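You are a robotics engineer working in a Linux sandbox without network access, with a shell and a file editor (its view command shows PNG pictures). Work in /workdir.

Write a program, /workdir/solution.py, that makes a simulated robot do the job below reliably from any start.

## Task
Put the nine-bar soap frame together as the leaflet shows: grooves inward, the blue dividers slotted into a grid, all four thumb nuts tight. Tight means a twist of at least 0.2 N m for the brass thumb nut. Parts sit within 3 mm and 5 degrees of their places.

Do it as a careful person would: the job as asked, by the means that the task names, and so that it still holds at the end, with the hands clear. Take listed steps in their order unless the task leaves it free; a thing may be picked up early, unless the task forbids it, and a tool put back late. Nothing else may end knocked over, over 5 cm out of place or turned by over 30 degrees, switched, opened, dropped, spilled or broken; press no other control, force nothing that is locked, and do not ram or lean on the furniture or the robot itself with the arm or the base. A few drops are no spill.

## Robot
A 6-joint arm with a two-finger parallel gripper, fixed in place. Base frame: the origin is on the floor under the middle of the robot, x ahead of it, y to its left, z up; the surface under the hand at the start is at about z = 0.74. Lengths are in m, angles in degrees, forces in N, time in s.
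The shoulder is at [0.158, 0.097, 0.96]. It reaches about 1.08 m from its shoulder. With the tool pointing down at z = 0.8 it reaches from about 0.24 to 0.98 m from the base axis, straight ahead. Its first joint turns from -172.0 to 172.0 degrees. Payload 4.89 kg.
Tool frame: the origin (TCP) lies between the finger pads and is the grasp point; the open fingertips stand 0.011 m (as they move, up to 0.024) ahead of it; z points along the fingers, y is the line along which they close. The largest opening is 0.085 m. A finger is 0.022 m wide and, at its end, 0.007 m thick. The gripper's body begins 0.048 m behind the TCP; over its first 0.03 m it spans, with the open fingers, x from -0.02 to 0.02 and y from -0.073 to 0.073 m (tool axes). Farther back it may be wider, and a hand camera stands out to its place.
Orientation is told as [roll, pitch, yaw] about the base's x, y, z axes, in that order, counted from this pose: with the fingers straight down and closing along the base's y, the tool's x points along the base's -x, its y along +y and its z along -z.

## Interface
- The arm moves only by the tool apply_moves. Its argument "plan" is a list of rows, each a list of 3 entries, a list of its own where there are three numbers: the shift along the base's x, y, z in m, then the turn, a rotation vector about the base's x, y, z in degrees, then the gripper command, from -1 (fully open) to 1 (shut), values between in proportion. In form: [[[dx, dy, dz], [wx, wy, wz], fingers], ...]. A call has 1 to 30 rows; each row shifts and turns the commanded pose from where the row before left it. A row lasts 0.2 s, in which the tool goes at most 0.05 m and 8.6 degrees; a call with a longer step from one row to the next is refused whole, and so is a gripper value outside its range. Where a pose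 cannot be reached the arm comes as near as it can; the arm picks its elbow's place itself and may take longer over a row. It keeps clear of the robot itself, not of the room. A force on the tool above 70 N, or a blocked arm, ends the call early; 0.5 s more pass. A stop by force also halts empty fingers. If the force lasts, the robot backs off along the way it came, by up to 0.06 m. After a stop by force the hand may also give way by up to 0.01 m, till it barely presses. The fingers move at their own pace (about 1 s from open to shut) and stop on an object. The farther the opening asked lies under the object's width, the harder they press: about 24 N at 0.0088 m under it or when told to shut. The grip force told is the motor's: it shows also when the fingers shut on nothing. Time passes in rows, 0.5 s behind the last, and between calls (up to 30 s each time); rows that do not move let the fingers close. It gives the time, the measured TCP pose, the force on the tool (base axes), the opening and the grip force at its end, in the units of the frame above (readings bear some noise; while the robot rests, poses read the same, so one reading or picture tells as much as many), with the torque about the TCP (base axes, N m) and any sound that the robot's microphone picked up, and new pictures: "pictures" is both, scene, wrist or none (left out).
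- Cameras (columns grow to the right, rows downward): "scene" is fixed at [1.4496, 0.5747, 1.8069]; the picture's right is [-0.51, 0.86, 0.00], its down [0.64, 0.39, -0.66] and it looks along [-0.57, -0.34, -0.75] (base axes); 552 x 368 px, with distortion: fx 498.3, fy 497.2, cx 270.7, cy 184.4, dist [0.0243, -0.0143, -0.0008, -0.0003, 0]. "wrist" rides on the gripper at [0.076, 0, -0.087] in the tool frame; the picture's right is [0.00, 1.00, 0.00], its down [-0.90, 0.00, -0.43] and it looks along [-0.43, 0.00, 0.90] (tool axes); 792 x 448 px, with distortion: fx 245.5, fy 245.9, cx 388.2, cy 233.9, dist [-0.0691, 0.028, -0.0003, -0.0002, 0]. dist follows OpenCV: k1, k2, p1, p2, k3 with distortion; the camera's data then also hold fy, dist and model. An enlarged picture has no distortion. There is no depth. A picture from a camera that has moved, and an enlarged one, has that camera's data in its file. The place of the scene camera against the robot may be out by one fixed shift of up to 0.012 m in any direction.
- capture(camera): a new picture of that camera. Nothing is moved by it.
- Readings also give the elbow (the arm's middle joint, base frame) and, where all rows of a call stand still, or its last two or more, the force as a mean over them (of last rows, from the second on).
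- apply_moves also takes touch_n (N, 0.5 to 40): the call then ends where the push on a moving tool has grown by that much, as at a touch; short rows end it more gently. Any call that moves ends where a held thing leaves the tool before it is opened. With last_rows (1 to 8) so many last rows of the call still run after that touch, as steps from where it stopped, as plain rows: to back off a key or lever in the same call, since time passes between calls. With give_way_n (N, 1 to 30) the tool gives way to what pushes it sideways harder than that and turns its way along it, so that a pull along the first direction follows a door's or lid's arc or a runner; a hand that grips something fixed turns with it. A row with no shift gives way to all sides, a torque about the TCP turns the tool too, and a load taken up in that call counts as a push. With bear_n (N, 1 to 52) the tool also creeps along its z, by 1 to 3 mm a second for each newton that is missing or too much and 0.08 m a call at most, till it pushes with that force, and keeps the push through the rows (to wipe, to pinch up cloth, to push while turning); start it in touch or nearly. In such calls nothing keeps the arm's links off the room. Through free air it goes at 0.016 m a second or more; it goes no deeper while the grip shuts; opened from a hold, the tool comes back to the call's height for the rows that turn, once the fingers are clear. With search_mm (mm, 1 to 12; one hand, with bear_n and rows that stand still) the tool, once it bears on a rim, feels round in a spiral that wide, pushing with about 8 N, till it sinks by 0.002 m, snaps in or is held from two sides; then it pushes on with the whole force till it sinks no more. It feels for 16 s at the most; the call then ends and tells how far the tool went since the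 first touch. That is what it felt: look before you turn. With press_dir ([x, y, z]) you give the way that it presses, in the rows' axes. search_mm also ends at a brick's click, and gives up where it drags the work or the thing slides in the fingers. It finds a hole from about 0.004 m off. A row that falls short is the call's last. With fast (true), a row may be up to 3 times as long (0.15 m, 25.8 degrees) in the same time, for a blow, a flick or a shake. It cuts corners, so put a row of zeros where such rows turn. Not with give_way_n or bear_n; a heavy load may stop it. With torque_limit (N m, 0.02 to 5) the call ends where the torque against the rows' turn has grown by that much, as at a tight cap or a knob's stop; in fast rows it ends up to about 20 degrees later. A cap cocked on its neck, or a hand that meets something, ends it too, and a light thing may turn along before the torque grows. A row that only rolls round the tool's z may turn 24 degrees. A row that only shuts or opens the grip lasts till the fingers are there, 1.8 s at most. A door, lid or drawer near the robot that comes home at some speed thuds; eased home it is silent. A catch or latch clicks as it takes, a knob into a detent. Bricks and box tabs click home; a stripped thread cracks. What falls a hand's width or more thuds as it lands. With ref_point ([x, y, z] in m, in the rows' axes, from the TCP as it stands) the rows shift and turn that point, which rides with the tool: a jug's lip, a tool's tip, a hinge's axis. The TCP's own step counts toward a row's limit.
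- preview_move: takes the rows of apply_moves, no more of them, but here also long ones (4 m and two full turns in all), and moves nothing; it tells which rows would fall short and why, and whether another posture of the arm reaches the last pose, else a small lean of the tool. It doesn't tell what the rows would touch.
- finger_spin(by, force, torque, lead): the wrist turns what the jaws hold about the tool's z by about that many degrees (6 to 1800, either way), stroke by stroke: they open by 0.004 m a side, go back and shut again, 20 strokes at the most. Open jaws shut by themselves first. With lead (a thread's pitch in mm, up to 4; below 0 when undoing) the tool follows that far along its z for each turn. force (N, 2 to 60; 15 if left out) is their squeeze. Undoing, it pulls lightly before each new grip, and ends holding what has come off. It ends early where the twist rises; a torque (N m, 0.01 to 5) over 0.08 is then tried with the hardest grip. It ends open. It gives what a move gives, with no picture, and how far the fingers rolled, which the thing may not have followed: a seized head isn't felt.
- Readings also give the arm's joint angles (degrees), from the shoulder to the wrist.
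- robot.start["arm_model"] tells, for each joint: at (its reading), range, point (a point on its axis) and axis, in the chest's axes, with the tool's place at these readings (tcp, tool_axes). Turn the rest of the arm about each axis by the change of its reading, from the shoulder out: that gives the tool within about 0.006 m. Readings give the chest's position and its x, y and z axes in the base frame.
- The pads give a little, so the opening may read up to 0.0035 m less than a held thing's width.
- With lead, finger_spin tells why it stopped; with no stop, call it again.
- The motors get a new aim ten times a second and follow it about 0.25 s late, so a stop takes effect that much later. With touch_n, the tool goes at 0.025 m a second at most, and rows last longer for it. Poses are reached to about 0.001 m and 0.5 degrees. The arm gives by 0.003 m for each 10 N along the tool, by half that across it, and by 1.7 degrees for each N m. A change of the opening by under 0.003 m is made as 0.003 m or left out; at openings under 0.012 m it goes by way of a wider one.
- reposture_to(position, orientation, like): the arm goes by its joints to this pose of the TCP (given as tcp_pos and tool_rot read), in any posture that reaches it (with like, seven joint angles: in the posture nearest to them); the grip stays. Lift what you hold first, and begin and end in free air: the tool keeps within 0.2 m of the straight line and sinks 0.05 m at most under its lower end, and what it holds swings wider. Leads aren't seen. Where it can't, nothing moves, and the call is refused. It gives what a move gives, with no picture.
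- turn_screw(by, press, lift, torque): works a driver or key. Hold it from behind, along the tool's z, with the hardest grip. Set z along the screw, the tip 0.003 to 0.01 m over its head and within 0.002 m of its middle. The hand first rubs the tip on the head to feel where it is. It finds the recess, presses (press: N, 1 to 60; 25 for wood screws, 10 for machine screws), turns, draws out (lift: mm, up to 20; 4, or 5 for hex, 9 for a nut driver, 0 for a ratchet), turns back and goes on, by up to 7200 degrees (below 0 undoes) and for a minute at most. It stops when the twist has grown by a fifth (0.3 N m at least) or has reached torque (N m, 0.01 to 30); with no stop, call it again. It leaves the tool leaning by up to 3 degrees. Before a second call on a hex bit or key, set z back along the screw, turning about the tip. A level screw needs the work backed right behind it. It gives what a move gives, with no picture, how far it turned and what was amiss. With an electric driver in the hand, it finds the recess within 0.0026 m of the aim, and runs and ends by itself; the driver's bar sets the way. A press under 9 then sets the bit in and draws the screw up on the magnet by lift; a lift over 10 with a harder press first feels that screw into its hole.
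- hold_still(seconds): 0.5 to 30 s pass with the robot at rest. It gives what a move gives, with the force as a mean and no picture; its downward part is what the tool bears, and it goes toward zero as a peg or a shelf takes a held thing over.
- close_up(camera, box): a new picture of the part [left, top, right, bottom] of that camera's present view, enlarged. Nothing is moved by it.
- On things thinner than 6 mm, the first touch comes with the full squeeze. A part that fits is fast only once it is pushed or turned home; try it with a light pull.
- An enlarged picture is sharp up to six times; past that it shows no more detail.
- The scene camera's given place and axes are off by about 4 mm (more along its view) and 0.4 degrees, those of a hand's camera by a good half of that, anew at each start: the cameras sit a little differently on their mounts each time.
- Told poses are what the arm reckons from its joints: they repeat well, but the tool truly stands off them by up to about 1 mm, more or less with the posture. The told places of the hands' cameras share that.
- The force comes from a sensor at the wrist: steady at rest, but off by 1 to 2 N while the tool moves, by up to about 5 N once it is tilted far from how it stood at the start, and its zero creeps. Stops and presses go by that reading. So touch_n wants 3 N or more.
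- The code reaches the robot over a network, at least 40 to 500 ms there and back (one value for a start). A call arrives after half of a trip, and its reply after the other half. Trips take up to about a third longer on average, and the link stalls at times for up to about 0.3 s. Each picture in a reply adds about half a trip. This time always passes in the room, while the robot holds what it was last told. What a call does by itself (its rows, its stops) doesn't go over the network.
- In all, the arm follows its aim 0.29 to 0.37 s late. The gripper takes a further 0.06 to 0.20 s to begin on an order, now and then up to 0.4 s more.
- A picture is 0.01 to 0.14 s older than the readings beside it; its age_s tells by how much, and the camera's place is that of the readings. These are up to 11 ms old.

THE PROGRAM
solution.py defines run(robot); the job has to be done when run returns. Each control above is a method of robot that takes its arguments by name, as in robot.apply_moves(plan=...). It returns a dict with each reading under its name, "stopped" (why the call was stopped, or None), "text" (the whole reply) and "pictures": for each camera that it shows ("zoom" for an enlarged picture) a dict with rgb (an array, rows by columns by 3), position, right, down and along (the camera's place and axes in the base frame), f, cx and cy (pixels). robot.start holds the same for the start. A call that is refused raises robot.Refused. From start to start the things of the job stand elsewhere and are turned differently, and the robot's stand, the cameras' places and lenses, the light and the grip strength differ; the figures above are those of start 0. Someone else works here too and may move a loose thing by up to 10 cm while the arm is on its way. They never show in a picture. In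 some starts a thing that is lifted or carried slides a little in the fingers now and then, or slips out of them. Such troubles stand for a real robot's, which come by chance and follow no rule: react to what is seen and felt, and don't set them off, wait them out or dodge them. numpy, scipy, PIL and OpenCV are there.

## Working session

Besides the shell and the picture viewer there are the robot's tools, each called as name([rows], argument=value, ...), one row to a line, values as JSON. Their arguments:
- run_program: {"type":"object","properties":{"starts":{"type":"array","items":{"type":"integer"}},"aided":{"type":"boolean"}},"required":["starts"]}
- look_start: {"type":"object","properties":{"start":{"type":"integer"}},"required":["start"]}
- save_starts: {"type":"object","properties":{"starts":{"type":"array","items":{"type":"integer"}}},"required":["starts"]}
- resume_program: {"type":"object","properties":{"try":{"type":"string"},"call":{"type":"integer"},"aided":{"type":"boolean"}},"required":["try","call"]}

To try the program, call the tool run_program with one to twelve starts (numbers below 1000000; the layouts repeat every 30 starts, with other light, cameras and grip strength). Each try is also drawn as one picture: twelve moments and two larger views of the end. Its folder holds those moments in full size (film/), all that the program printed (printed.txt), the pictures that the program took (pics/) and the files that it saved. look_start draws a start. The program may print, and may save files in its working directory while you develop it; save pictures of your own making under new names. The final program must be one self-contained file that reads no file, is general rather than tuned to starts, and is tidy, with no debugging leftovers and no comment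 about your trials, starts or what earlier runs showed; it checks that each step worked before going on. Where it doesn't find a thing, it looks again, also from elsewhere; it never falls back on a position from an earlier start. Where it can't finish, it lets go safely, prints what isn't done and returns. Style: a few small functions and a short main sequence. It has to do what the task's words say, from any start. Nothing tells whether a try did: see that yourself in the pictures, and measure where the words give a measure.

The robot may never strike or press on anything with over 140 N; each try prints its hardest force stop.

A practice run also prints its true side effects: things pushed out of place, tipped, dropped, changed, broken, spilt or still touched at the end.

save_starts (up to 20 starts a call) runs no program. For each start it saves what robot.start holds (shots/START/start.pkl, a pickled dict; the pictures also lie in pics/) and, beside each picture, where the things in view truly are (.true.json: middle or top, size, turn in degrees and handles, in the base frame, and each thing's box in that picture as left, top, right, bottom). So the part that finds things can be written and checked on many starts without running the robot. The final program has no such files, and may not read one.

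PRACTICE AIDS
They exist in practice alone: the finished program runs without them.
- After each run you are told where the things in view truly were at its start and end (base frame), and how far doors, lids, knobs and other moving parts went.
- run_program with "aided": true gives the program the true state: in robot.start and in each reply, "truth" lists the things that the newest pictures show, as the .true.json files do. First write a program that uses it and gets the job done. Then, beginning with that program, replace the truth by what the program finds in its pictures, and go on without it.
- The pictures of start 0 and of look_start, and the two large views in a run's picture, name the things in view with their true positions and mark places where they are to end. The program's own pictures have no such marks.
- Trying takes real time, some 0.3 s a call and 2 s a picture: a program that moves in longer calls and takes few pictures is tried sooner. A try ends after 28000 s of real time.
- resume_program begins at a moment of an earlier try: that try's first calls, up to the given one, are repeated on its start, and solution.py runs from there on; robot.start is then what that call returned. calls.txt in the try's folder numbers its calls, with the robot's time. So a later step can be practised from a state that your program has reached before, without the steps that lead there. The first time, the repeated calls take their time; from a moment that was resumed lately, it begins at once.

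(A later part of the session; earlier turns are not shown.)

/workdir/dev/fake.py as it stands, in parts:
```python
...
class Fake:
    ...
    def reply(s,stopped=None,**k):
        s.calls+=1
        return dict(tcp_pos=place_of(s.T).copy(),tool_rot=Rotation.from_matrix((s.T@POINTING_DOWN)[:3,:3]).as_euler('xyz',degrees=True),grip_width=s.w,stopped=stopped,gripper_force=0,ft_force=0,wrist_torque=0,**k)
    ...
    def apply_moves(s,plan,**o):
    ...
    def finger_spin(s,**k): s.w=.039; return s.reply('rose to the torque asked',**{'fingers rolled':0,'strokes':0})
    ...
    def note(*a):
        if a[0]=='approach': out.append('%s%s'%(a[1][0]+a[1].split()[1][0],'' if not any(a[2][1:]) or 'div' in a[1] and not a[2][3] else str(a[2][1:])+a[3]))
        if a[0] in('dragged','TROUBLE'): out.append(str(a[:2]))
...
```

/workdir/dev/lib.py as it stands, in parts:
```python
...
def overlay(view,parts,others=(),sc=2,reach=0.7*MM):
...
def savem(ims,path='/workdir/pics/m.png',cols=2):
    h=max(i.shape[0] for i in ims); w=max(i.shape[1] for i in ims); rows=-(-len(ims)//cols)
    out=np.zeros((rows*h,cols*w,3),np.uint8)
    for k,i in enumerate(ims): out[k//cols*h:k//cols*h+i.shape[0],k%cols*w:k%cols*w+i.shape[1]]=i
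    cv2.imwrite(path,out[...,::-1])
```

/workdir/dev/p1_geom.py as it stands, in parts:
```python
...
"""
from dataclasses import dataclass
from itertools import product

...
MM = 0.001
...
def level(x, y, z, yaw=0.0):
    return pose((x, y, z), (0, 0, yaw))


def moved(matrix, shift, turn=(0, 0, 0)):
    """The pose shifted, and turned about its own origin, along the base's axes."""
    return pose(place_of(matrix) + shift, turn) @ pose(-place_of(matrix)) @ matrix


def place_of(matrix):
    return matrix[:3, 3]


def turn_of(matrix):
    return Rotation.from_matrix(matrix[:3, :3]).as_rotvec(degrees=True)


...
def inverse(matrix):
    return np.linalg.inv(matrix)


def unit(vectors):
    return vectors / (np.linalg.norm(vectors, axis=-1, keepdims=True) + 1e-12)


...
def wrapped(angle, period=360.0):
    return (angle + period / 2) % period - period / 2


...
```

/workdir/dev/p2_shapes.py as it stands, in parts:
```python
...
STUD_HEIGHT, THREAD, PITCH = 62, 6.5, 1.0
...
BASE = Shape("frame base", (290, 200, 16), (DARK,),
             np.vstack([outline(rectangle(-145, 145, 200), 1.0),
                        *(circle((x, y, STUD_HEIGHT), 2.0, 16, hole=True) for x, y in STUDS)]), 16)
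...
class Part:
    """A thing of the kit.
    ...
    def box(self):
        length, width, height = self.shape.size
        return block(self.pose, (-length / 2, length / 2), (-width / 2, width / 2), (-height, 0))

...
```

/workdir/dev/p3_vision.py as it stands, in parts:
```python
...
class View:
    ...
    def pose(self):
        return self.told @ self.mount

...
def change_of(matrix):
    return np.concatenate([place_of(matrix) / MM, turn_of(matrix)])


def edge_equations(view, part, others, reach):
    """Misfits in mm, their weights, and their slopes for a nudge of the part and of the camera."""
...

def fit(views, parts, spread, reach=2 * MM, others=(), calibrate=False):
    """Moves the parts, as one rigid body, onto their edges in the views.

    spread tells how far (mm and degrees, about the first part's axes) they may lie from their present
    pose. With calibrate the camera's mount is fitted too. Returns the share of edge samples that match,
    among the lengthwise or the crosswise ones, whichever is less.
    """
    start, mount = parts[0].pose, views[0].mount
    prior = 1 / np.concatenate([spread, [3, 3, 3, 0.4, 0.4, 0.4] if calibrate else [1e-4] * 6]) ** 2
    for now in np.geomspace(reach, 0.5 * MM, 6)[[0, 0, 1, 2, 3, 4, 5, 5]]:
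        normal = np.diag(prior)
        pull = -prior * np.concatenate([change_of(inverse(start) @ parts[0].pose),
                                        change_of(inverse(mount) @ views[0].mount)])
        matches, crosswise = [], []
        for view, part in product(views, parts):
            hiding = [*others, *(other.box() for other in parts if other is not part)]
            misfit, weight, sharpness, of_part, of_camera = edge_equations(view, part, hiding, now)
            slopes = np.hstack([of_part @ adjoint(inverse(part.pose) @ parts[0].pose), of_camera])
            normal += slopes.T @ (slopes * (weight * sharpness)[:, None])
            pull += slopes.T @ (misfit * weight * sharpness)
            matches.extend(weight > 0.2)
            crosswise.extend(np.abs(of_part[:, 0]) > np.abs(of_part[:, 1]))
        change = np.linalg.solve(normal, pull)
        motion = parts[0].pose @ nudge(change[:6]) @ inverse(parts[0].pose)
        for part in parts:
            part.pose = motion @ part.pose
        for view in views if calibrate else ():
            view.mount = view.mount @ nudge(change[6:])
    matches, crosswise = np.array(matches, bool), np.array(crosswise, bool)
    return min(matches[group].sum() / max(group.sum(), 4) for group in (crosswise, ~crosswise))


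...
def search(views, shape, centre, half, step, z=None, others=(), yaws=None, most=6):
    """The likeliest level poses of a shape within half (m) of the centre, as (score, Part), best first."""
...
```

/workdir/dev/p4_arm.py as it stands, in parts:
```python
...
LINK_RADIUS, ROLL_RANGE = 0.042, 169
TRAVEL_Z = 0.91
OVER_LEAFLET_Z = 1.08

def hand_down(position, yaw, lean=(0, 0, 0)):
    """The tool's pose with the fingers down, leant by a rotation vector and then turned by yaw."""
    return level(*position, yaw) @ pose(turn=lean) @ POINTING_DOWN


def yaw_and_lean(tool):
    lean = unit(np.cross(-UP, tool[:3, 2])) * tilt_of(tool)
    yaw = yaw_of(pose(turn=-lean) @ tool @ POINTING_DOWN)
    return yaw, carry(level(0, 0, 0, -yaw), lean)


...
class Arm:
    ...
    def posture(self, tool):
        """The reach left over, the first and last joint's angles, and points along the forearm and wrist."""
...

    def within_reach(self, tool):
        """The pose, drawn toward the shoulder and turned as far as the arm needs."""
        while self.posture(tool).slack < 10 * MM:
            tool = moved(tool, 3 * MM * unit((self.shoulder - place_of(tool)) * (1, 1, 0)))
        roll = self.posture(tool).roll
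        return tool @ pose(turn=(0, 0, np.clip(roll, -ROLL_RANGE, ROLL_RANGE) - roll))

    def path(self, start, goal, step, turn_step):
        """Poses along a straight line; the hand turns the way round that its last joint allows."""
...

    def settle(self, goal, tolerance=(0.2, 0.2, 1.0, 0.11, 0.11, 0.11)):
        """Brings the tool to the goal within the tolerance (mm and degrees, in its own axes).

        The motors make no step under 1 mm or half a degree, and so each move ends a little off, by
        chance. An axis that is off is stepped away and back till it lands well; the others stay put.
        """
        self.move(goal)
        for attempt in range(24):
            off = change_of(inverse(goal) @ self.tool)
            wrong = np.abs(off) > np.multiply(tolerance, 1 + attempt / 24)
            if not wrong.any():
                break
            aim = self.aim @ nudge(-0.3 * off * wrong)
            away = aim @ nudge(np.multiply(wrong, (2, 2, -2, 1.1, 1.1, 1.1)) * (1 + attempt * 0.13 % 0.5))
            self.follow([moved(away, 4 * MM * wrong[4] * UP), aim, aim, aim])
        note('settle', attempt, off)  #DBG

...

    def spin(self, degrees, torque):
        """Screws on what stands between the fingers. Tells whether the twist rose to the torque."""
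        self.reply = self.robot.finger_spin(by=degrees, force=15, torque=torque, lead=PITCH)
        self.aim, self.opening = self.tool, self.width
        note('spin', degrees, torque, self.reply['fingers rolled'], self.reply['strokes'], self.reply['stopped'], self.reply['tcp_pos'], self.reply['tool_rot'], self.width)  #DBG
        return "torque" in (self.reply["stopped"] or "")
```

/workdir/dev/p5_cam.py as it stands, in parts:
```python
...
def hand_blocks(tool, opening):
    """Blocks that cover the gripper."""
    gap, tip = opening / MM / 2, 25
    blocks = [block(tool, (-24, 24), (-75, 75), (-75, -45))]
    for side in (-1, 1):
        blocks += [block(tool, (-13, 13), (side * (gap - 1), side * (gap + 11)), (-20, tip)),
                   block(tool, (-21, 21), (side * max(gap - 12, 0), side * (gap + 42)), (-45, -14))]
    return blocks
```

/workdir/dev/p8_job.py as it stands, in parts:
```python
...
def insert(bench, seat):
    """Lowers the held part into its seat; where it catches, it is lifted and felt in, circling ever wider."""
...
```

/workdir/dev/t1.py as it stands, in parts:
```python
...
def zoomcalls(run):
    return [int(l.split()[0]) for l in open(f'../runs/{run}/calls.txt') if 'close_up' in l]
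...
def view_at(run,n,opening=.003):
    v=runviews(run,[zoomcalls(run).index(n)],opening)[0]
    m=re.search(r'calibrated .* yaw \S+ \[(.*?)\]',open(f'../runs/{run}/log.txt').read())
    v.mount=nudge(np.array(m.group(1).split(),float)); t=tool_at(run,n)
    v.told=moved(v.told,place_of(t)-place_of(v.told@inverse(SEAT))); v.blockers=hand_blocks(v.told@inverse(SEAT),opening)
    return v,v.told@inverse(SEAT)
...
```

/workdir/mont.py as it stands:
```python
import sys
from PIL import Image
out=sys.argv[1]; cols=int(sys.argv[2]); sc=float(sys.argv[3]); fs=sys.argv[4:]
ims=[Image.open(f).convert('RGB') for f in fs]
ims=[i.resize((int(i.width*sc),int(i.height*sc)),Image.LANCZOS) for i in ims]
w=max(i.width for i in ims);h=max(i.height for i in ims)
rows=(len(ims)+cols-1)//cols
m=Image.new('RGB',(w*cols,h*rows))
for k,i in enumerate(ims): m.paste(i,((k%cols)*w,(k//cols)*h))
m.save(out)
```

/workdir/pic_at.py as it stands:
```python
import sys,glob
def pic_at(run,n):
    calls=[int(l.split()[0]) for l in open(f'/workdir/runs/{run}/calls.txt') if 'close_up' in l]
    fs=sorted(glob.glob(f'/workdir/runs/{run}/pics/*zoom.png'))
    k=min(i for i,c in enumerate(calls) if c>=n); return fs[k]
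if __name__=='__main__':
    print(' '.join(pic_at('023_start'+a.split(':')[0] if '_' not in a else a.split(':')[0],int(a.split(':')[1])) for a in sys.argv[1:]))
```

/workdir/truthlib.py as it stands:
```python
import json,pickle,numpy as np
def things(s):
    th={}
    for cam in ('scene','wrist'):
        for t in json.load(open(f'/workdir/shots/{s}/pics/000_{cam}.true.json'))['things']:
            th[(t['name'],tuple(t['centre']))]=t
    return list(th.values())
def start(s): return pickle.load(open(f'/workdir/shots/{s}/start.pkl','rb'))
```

View /workdir/pics/m.png

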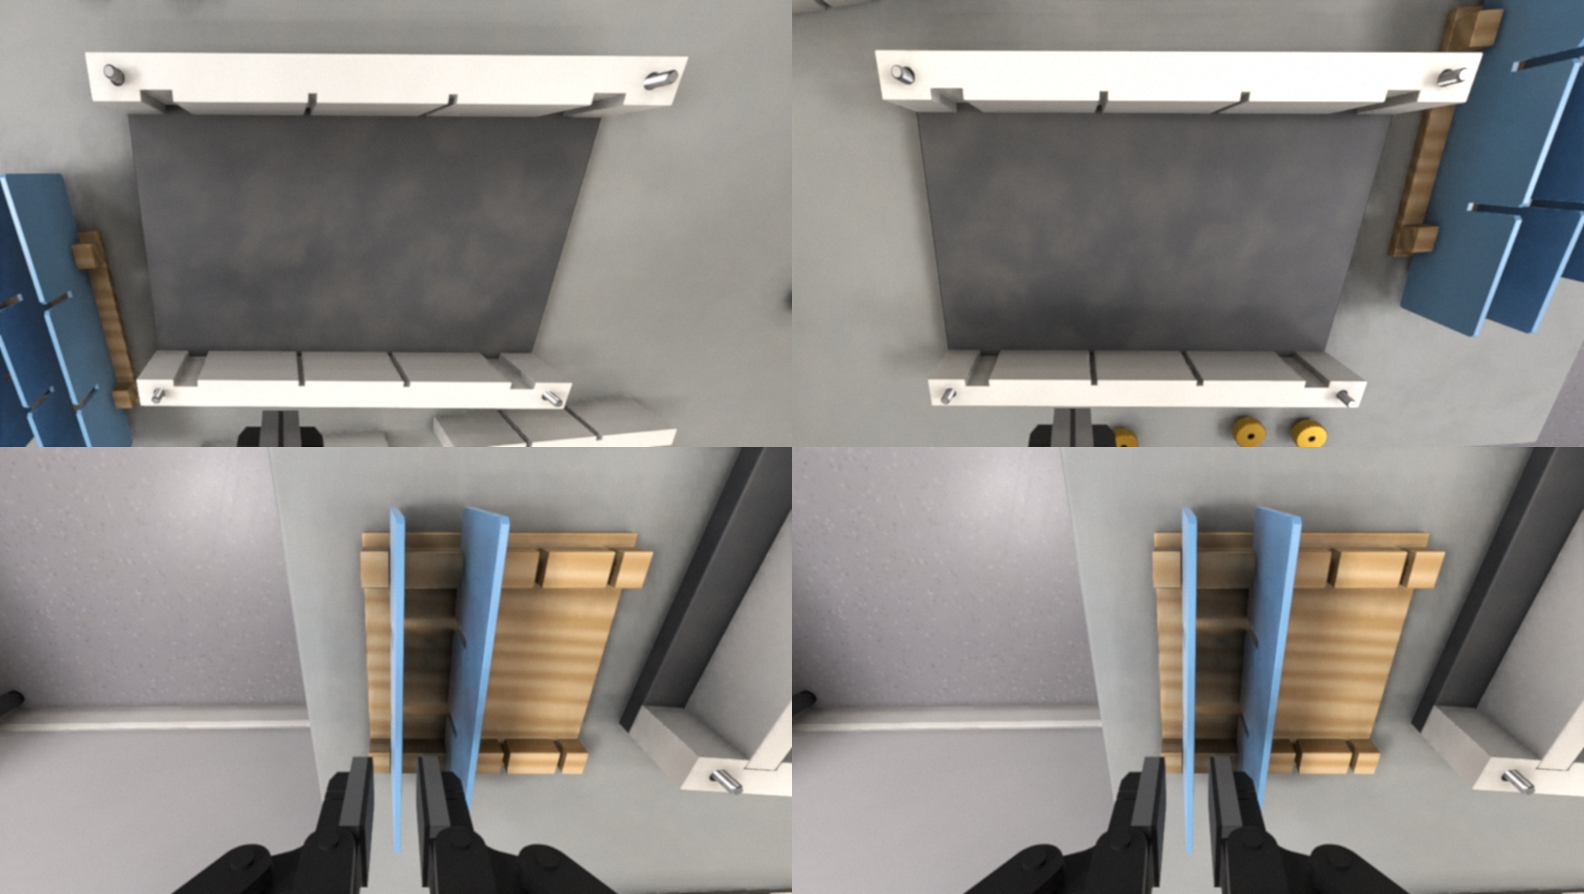

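```bash
cd /workdir; for s in 0 1 2 3 6 7 9 10 12 16 18 27; do echo -n "$s: "; grep -h calibrated runs/023_start$s/log.txt | cut -c1-120; done; cd dev; cat > t3.py <<'E'
from t1 import *
import sys
run='023_start'+sys.argv[1]
zc=zoomcalls(run)[:6]
vs=[]
for n in zc:
    v,t=view_at(run,n,.03); vs.append(v)
m=re.search(r'calibrated \S+ \[(.*?)\] yaw (\S+)',open(f'../runs/{run}/log.txt').read())
b=Part(BASE,level(*np.array(m.group(1).split(),float)*MM,float(m.group(2))))
for v in vs:
    p=Part(BASE,b.pose); mt=fit([v],[p],(3,3,3,.01,.01,1),3*MM); print(round(mt,2),change_of(inverse(b.pose)@p.pose))
savem([overlay(v,[b],sc=1) for v in vs],cols=2)
E
python3 t3.py 18
```

```text
0: [14] calibrated 0.73 [693.4  68.8 756. ] yaw 176.79 [-2.94 -2.67  0.06 -0.22  0.07  0.02]
1: [14] calibrated 0.27 [785.   22.8 756. ] yaw 0.57 [-1.12 -1.39 -3.8  -0.12  0.09 -0.29]
2: [14] calibrated 0.35 [728.3  42.2 756. ] yaw -0.06 [ 0.62 -1.18 -3.78 -0.11 -0.21  0.22]
3: [14] calibrated 0.48 [739.6  47.6 756. ] yaw -0.16 [ 0.62 -0.02  2.93 -0.18 -0.23  0.2 ]
6: [14] calibrated 0.87 [795.2   3.1 756. ] yaw 4.56 [ 1.64 -1.02 -6.52 -0.18 -0.1   0.07]
7: [14] calibrated 0.89 [816.5  55.1 756. ] yaw 10.61 [ 1.3   1.8  -0.59 -0.16 -0.21  0.28]
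9: [14] calibrated 0.5 [ 851.5 -107.2  756. ] yaw 0.48 [-1.7  -1.01  0.85 -0.03 -0.11 -0.48]
10: [14] calibrated 0.57 [653.  289.7 756. ] yaw 134.00 [ 0.69 -1.93 -3.54 -0.16  0.15  0.05]
12: [14] calibrated 0.45 [725.7  34.8 756. ] yaw 1.11 [ 0.16  1.76  0.22 -0.08 -0.22  0.3 ]
16: [14] calibrated 0.65 [ 500.6 -440.4  756. ] yaw 41.80 [-3.59  0.85 -3.06 -0.11 -0.1   0.01]
18: [14] calibrated 0.63 [419.8 607.  756. ] yaw 174.97 [-0.56  0.67 -4.26  0.11 -0.1  -0.48]
27: [14] calibrated 0.72 [808.8 -15.7 756. ] yaw 2.23 [-1.51  3.07  0.55 -0.24  0.26 -0.29]
0.64 [ 0.46 -0.25  0.76 -0.    0.    0.04]
0.67 [-0.05  0.43  0.38  0.    0.   -0.01]
0.7 [-0.63  0.1   0.59  0.    0.    0.03]
0.61 [-0.5   0.23 -0.15  0.    0.    0.01]
0.88 [ 0.12  0.57  0.27  0.    0.   -0.03]
0.68 [ 0.68  0.03  0.58 -0.    0.    0.01]
```

View /workdir/pics/m.png

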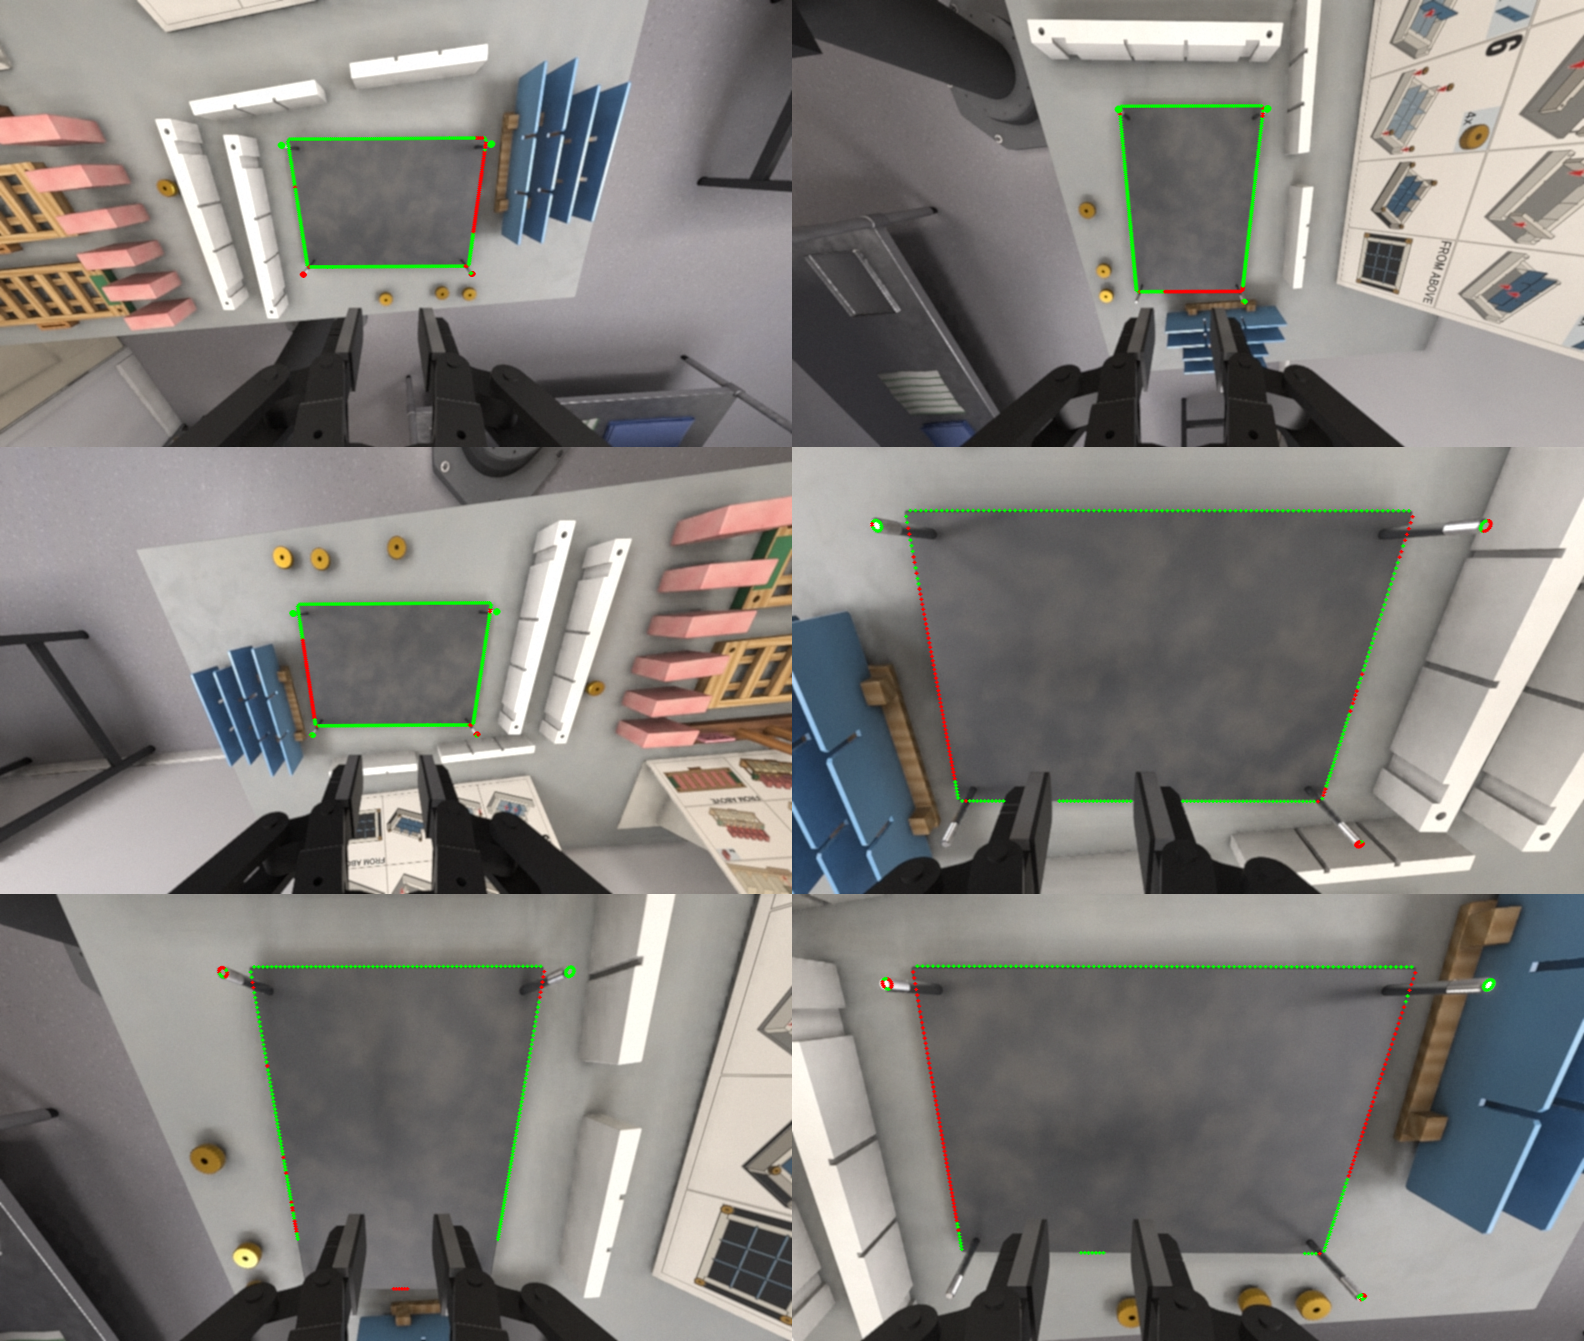

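```bash
cd /workdir; cat > slides.py <<'E'
import re,sys,glob
for f in sorted(glob.glob(f'runs/{sys.argv[1]}_start*/log.txt')):
    prev=None; out=[]
    for l in open(f):
        m=re.match(r'\[(\d+)\]\s+TRUE held (.*?) top \[(.*?)\] tilt (\d+) tool \[(.*?)\] z \[(.*?)\]',l)
        if 'closed' in l: prev=None
        if m:
            top=[float(x) for x in m.group(3).split()]
            if prev and prev[0]==m.group(2) and max(abs(a-b) for a,b in zip(top,prev[1]))>1.5: out.append(f'[{m.group(1)}] {m.group(2)} {prev[1]}->{top} tilt {m.group(4)}')
            prev=(m.group(2),top)
    print(f.split('/')[1],*out,sep='\n   ')
E
python3 slides.py 023; python3 - <<'E'
import sys; sys.path.insert(0,'/workdir')
from truthlib import *
for t in things(0):
    if t['name'] in('divider holder','brass thumb nut','leaflet'): print(t)
E
grep -h "grip " runs/023_start*/log.txt | awk '/width (19|20)/' | sed -E 's/.*now \[ *//; s/\].*//' | awk '{print $1}' | sort -n | awk '{a[NR]=$1} END{print NR,a[1],a[int(NR*.1)],a[int(NR/2)],a[int(NR*.9)],a[NR]}'
```

```text
023_start0
   [136] long divider strip [-14.0, 0.0, -8.0]->[-15.0, 0.0, -4.0] tilt 2
   [143] long divider strip [-15.0, 0.0, -3.0]->[-15.0, -0.0, -5.0] tilt 1
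   [153] long divider strip [-15.0, 0.0, -4.0]->[-15.0, -0.0, -8.0] tilt 0
023_start1
   [28] long wall [-1.0, -1.0, -9.0]->[-1.0, 1.0, -9.0] tilt 1
023_start10
   [32] long wall [0.0, -0.0, -10.0]->[-1.0, -0.0, -4.0] tilt 1
   [49] long wall [0.0, -0.0, -3.0]->[-0.0, 0.0, -10.0] tilt 0
   [52] long wall [-1.0, 1.0, -10.0]->[-1.0, -1.0, -10.0] tilt 0
   [76] end wall [-1.0, -0.0, -9.0]->[-0.0, 0.0, -5.0] tilt 1
   [107] end wall [0.0, -0.0, -4.0]->[0.0, -0.0, 2.0] tilt 1
   [282] brass thumb nut [-1.0, 0.0, 12.0]->[-1.0, -0.0, 14.0] tilt 1
023_start12
023_start16
   [29] long wall [-0.0, -1.0, -10.0]->[-0.0, 1.0, -10.0] tilt 0
   [39] long wall [0.0, -0.0, -10.0]->[23.0, 0.0, 2.0] tilt 0
   [54] long wall [22.0, -0.0, 2.0]->[-0.0, 1.0, -10.0] tilt 0
   [116] end wall [-0.0, -0.0, -10.0]->[-1.0, 0.0, -8.0] tilt 12
   [219] short divider strip [2.0, 0.0, -8.0]->[-0.0, 0.0, -8.0] tilt 0
023_start18
   [23] long wall [0.0, 1.0, -10.0]->[-0.0, -1.0, -10.0] tilt 0
   [46] long wall [0.0, 1.0, -10.0]->[2.0, 1.0, -10.0] tilt 0
   [122] end wall [2.0, -1.0, -10.0]->[15.0, 0.0, -10.0] tilt 0
   [176] long divider strip [-13.0, 0.0, -7.0]->[-15.0, -1.0, -8.0] tilt 0
023_start2
   [41] long wall [1.0, -0.0, -8.0]->[0.0, -1.0, -2.0] tilt 1
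   [102] end wall [-15.0, 0.0, -10.0]->[-32.0, 0.0, -5.0] tilt 28
   [114] end wall [-32.0, 0.0, -5.0]->[1.0, 0.0, -10.0] tilt 0
   [121] end wall [-1.0, 0.0, -10.0]->[1.0, 0.0, -10.0] tilt 0
   [122] end wall [1.0, 0.0, -10.0]->[-1.0, 1.0, -9.0] tilt 1
   [143] long divider strip [-15.0, 0.0, -8.0]->[-15.0, 0.0, -4.0] tilt 2
   [161] long divider strip [-15.0, -0.0, -5.0]->[-15.0, -0.0, -9.0] tilt 0
023_start27
023_start3
   [34] long wall [0.0, -1.0, -7.0]->[1.0, 0.0, -1.0] tilt 0
   [46] long wall [1.0, 0.0, -0.0]->[-0.0, 0.0, -2.0] tilt 0
   [72] long wall [1.0, 0.0, -1.0]->[16.0, -1.0, -0.0] tilt 37
   [86] long wall [16.0, -0.0, 0.0]->[0.0, 1.0, -10.0] tilt 0
   [145] end wall [-1.0, 0.0, -10.0]->[-15.0, -0.0, -6.0] tilt 16
   [166] end wall [-15.0, -0.0, -5.0]->[-14.0, -1.0, -10.0] tilt 18
023_start6
   [23] long wall [1.0, 0.0, -9.0]->[1.0, -0.0, -5.0] tilt 0
023_start7
   [46] long wall [0.0, 0.0, -7.0]->[-0.0, -0.0, 1.0] tilt 37
   [58] long wall [-0.0, -0.0, 1.0]->[-1.0, 0.0, -10.0] tilt 0
023_start9
   [45] long wall [1.0, -0.0, -7.0]->[46.0, 0.0, -0.0] tilt 37
   [49] long wall [46.0, -0.0, -0.0]->[45.0, -0.0, 4.0] tilt 26
{'name': 'brass thumb nut', 'centre': [0.743, 0.214, 0.748], 'size': [0.026, 0.026, 0.016], 'yaw': -160.0, 'tilt': 0, 'foot_top_z': [0.74, 0.756], 'box': [597, 317, 614, 331]}
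{'name': 'brass thumb nut', 'centre': [0.446, 0.251, 0.748], 'size': [0.026, 0.026, 0.016], 'yaw': 159.0, 'tilt': 0, 'foot_top_z': [0.74, 0.756], 'box': [701, 161, 736, 182]}
{'name': 'brass thumb nut', 'centre': [0.576, 0.263, 0.748], 'size': [0.026, 0.026, 0.016], 'yaw': 24.0, 'tilt': 0, 'foot_top_z': [0.74, 0.756], 'box': [662, 244, 687, 259]}
{'name': 'brass thumb nut', 'centre': [0.509, 0.245, 0.748], 'size': [0.026, 0.026, 0.016], 'yaw': 71.0, 'tilt': 0, 'foot_top_z': [0.74, 0.756], 'box': [672, 204, 701, 223]}
{'name': 'leaflet', 'centre': [0.652, -0.242, 0.873], 'size': [0.42, 0.193, 0.265], 'yaw': -179.0, 'tilt': 0, 'foot_top_z': [0.74, 1.005], 'box': [202, 165, 436, 440]}
{'name': 'divider holder', 'centre': [0.434, 0.087, 0.752], 'size': [0.132, 0.14, 0.024], 'yaw': 176.0, 'tilt': 0, 'foot_top_z': [0.74, 0.764], 'box': [540, 105, 688, 203]}
76 -0.38 -0.07 0.27 0.65 45.38
```

```bash
cd /workdir; python3 mont.py pics/m.png 2 1 runs/023_start18/pics/000_wrist.png $(python3 pic_at.py 2:227 18:211 2:267)
```

```text
(no output)
```

View /workdir/pics/m.png

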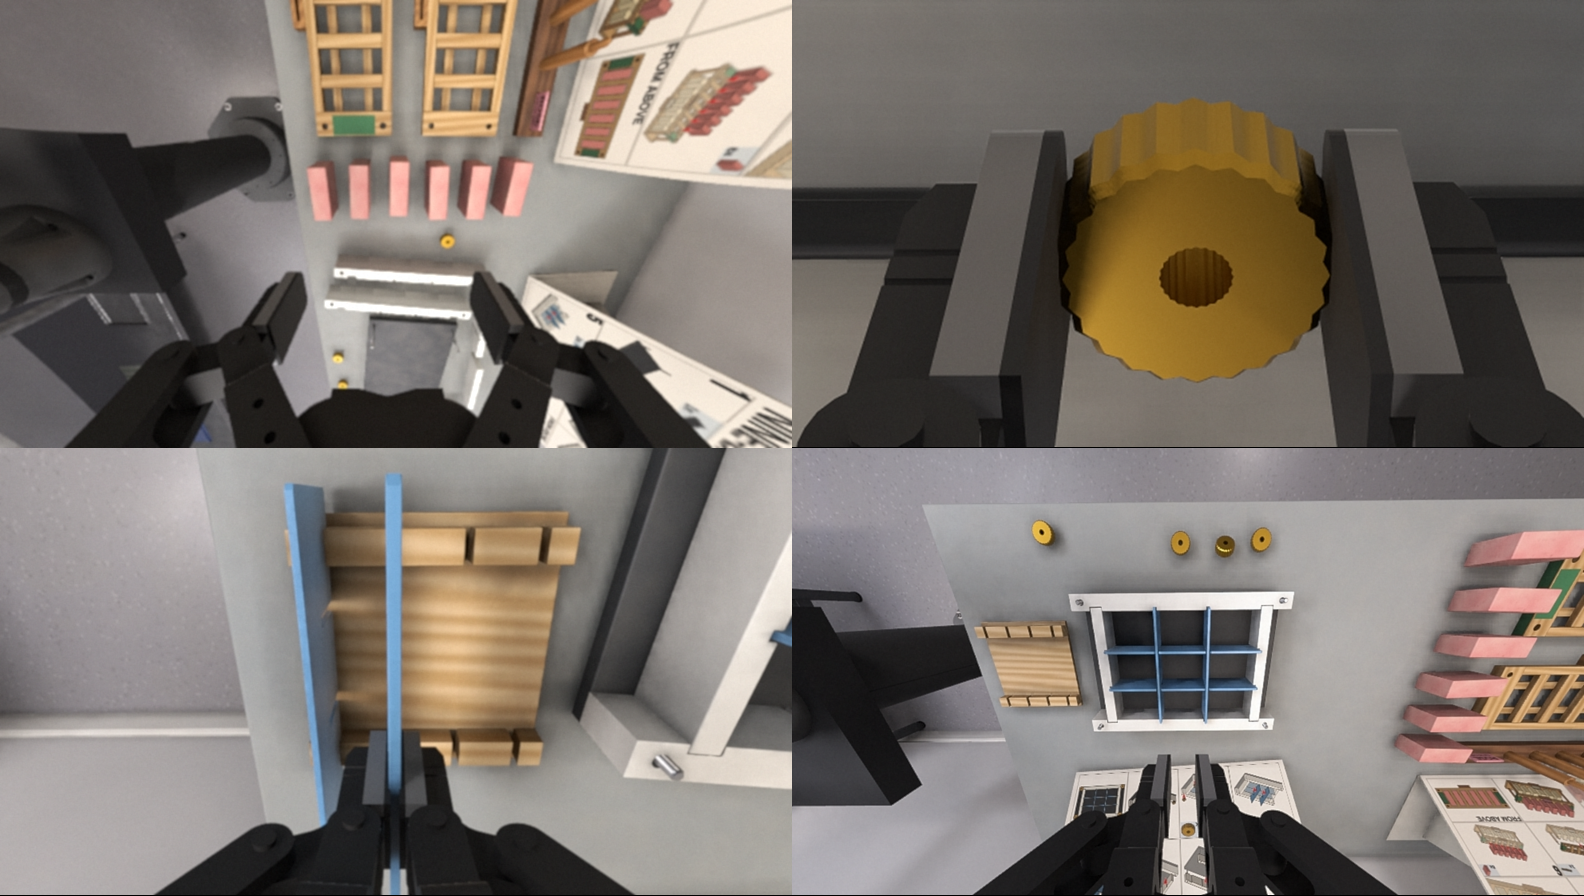

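```bash
cd /workdir
cp -r dev /tmp/dev_bak_1030; cd dev; python3 - <<'E'
def sub(f,*pairs):
    s=open(f).read()
    for a,b in pairs:
        assert s.count(a)==1,(f,a,s.count(a))
        s=s.replace(a,b)
    open(f,'w').write(s)

# ---- vision: match as a separate, looser measure
sub('p3_vision.py',
('''    pose. With calibrate the camera's mount is fitted too. Returns the share of edge samples that match,
    among the lengthwise or the crosswise ones, whichever is less.
    """''','''    pose. With calibrate the camera's mount is fitted too. Returns how well they match in the end.
    """'''),
('''        matches, crosswise = [], []
        for view, part in product(views, parts):
            hiding = [*others, *(other.box() for other in parts if other is not part)]
            misfit, weight, sharpness, of_part, of_camera = edge_equations(view, part, hiding, now)
''','''        for part, (misfit, weight, sharpness, of_part, of_camera) in all_equations(views, parts, others, now):
'''),
('''            matches.extend(weight > 0.2)
            crosswise.extend(np.abs(of_part[:, 0]) > np.abs(of_part[:, 1]))
''',''),
('''    matches, crosswise = np.array(matches, bool), np.array(crosswise, bool)
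    return min(matches[group].sum() / max(group.sum(), 4) for group in (crosswise, ~crosswise))
''','''    return match_of(views, parts, others)
'''),
('''def fit(views, parts, spread''','''def all_equations(views, parts, others, reach):
    for view, part in product(views, parts):
        hiding = [*others, *(other.box() for other in parts if other is not part)]
        yield part, edge_equations(view, part, hiding, reach)


def match_of(views, parts, others=()):
    """The shares of the lengthwise and of the crosswise edges, as far as in view, that the views bear out."""
    hits, crosswise = [], []
    for _, (_, weight, _, slopes, _) in all_equations(views, parts, others, 1.3 * MM):
        hits.extend(weight > 0.2)
        crosswise.extend(np.abs(slopes[:, 0]) > np.abs(slopes[:, 1]))
    hits, crosswise = np.array(hits, bool), np.array(crosswise, bool)
    return np.array([hits[group].mean() for group in (~crosswise, crosswise) if group.sum() >= 4] or [0.0])


def fit(views, parts, spread'''),
("[[0, 0, 1, 2, 3, 4, 5, 5]]","[[0, 0, 1, 2, 3, 4, 5]]"))

sub('p5_cam.py',("(side * max(gap - 12, 0), side * (gap + 42))","(side * min(gap - 1, 12), side * (gap + 42))"))

s=open('p4_arm.py').read()
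a=s.index('    def within_reach'); b=s.index('    def settle')
s=s[:a]+'''    def drawn_in(self, tool, slack=10 * MM):
        """The pose, drawn toward the shoulder till the arm has this much reach left over."""
        while self.posture(tool).slack < slack:
            tool = moved(tool, 2 * MM * unit((self.shoulder - place_of(tool)) * (1, 1, 0)))
        return tool

    def within_reach(self, tool):
        """The pose, drawn in and turned as far as the arm needs."""
        tool = self.drawn_in(tool)
        roll = self.posture(tool).roll
        return tool @ pose(turn=(0, 0, np.clip(roll, -ROLL_RANGE, ROLL_RANGE) - roll))

    def path(self, start, goal, step=0.04):
        """Poses along a line, as straight as the arm reaches; the hand turns the way that its last joint allows."""
        ends = []
        for tool in (start, goal):
            (yaw, lean), posture = yaw_and_lean(tool), self.posture(tool)
            free_yaw = posture.swing - posture.roll
            ends.append(np.array([*place_of(tool), free_yaw + wrapped(yaw - free_yaw), *lean]))
        change = ends[1] - ends[0]
        count = max(np.linalg.norm(change[:3]) / step, (abs(change[3]) + np.linalg.norm(change[4:])) / 8)
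        between = [hand_down(v[:3], v[3], v[4:]) for v in np.linspace(*ends, int(count) + 2)[1:-1]]
        return [*(self.drawn_in(tool, 2 * MM) for tool in between), goal]

    def follow(self, poses, openings=None, **options):
        """Goes through the poses, with these openings of the fingers. Returns why it stopped early, or None."""
        rows = []
        for goal, self.opening in zip(poses, openings or len(poses) * [self.opening]):
            shift, turn = place_of(goal) - place_of(self.aim), turn_of(goal @ inverse(self.aim))
            count = int(max(np.linalg.norm(shift) / 0.049, np.linalg.norm(turn) / 8.5)) + 1
            shift, turn = np.round(shift / count, 4), np.round(turn / count, 2)
            rows += count * [[shift.tolist(), turn.tolist(), float(np.clip(1 - self.opening / 0.0425, -1, 1))]]
            self.aim = moved(self.aim, count * shift, count * turn)
        for first in range(0, len(rows), 30):
            self.reply = self.robot.apply_moves(plan=rows[first:first + 30], **options)
            if self.reply["stopped"]:
                self.aim = self.tool
                return self.reply["stopped"]
        return None

    def move(self, *goals, step=0.04, **options):
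        """Goes from goal to goal. Returns why it did not get to the last, or None."""
        poses = [self.aim]
        for goal in goals:
            poses += self.path(poses[-1], goal, step)
        stopped = self.follow(poses[1:] + 2 * poses[-1:], **options)
        off = change_of(inverse(self.aim) @ self.tool)
        if np.linalg.norm(off[:3]) > 4 or np.linalg.norm(off[3:]) > 2:
            self.aim, stopped = self.tool, stopped or "it fell short"
            note('SHORT', off)  #DBG
        return stopped

'''+s[b:]
a=s.index('    def spin')
s=s[:a]+'''    def spin(self, torque):
        """Screws on what stands between the fingers. Returns the twist at which it stopped, in N m, or 0."""
        self.reply = self.robot.finger_spin(by=1800, force=50, torque=torque, lead=PITCH)
        self.aim, self.opening = self.tool, self.width
        note('spin', self.reply['fingers rolled'], self.reply['strokes'], self.reply['stopped'], self.reply['tcp_pos'], self.reply['tool_rot'], self.width)  #DBG
        why = self.reply["stopped"] or ""
        slipped_at = re.search(r"([\\d.]+) N m", why)
        return torque if "torque asked" in why else float(slipped_at[1]) if slipped_at else 0.0


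'''
s=s.replace("TRAVEL_Z = 0.91\nOVER_LEAFLET_Z = 1.08","CLEAR_Z, TRAVEL_Z, OVER_LEAFLET_Z = 0.85, 0.9, 1.08")
open('p4_arm.py','w').write(s)
sub('p1_geom.py',("from dataclasses import dataclass\n","import re\nfrom dataclasses import dataclass\n"))
E
sed -n 1,200p p2_shapes.py | sed -n '75,127p' | head -5
```

```text
BASE = Shape("frame base", (290, 200, 16), (DARK,),
             np.vstack([outline(rectangle(-145, 145, 200), 1.0),
                        *(circle((x, y, STUD_HEIGHT), 2.0, 16, hole=True) for x, y in STUDS)]), 16)
```

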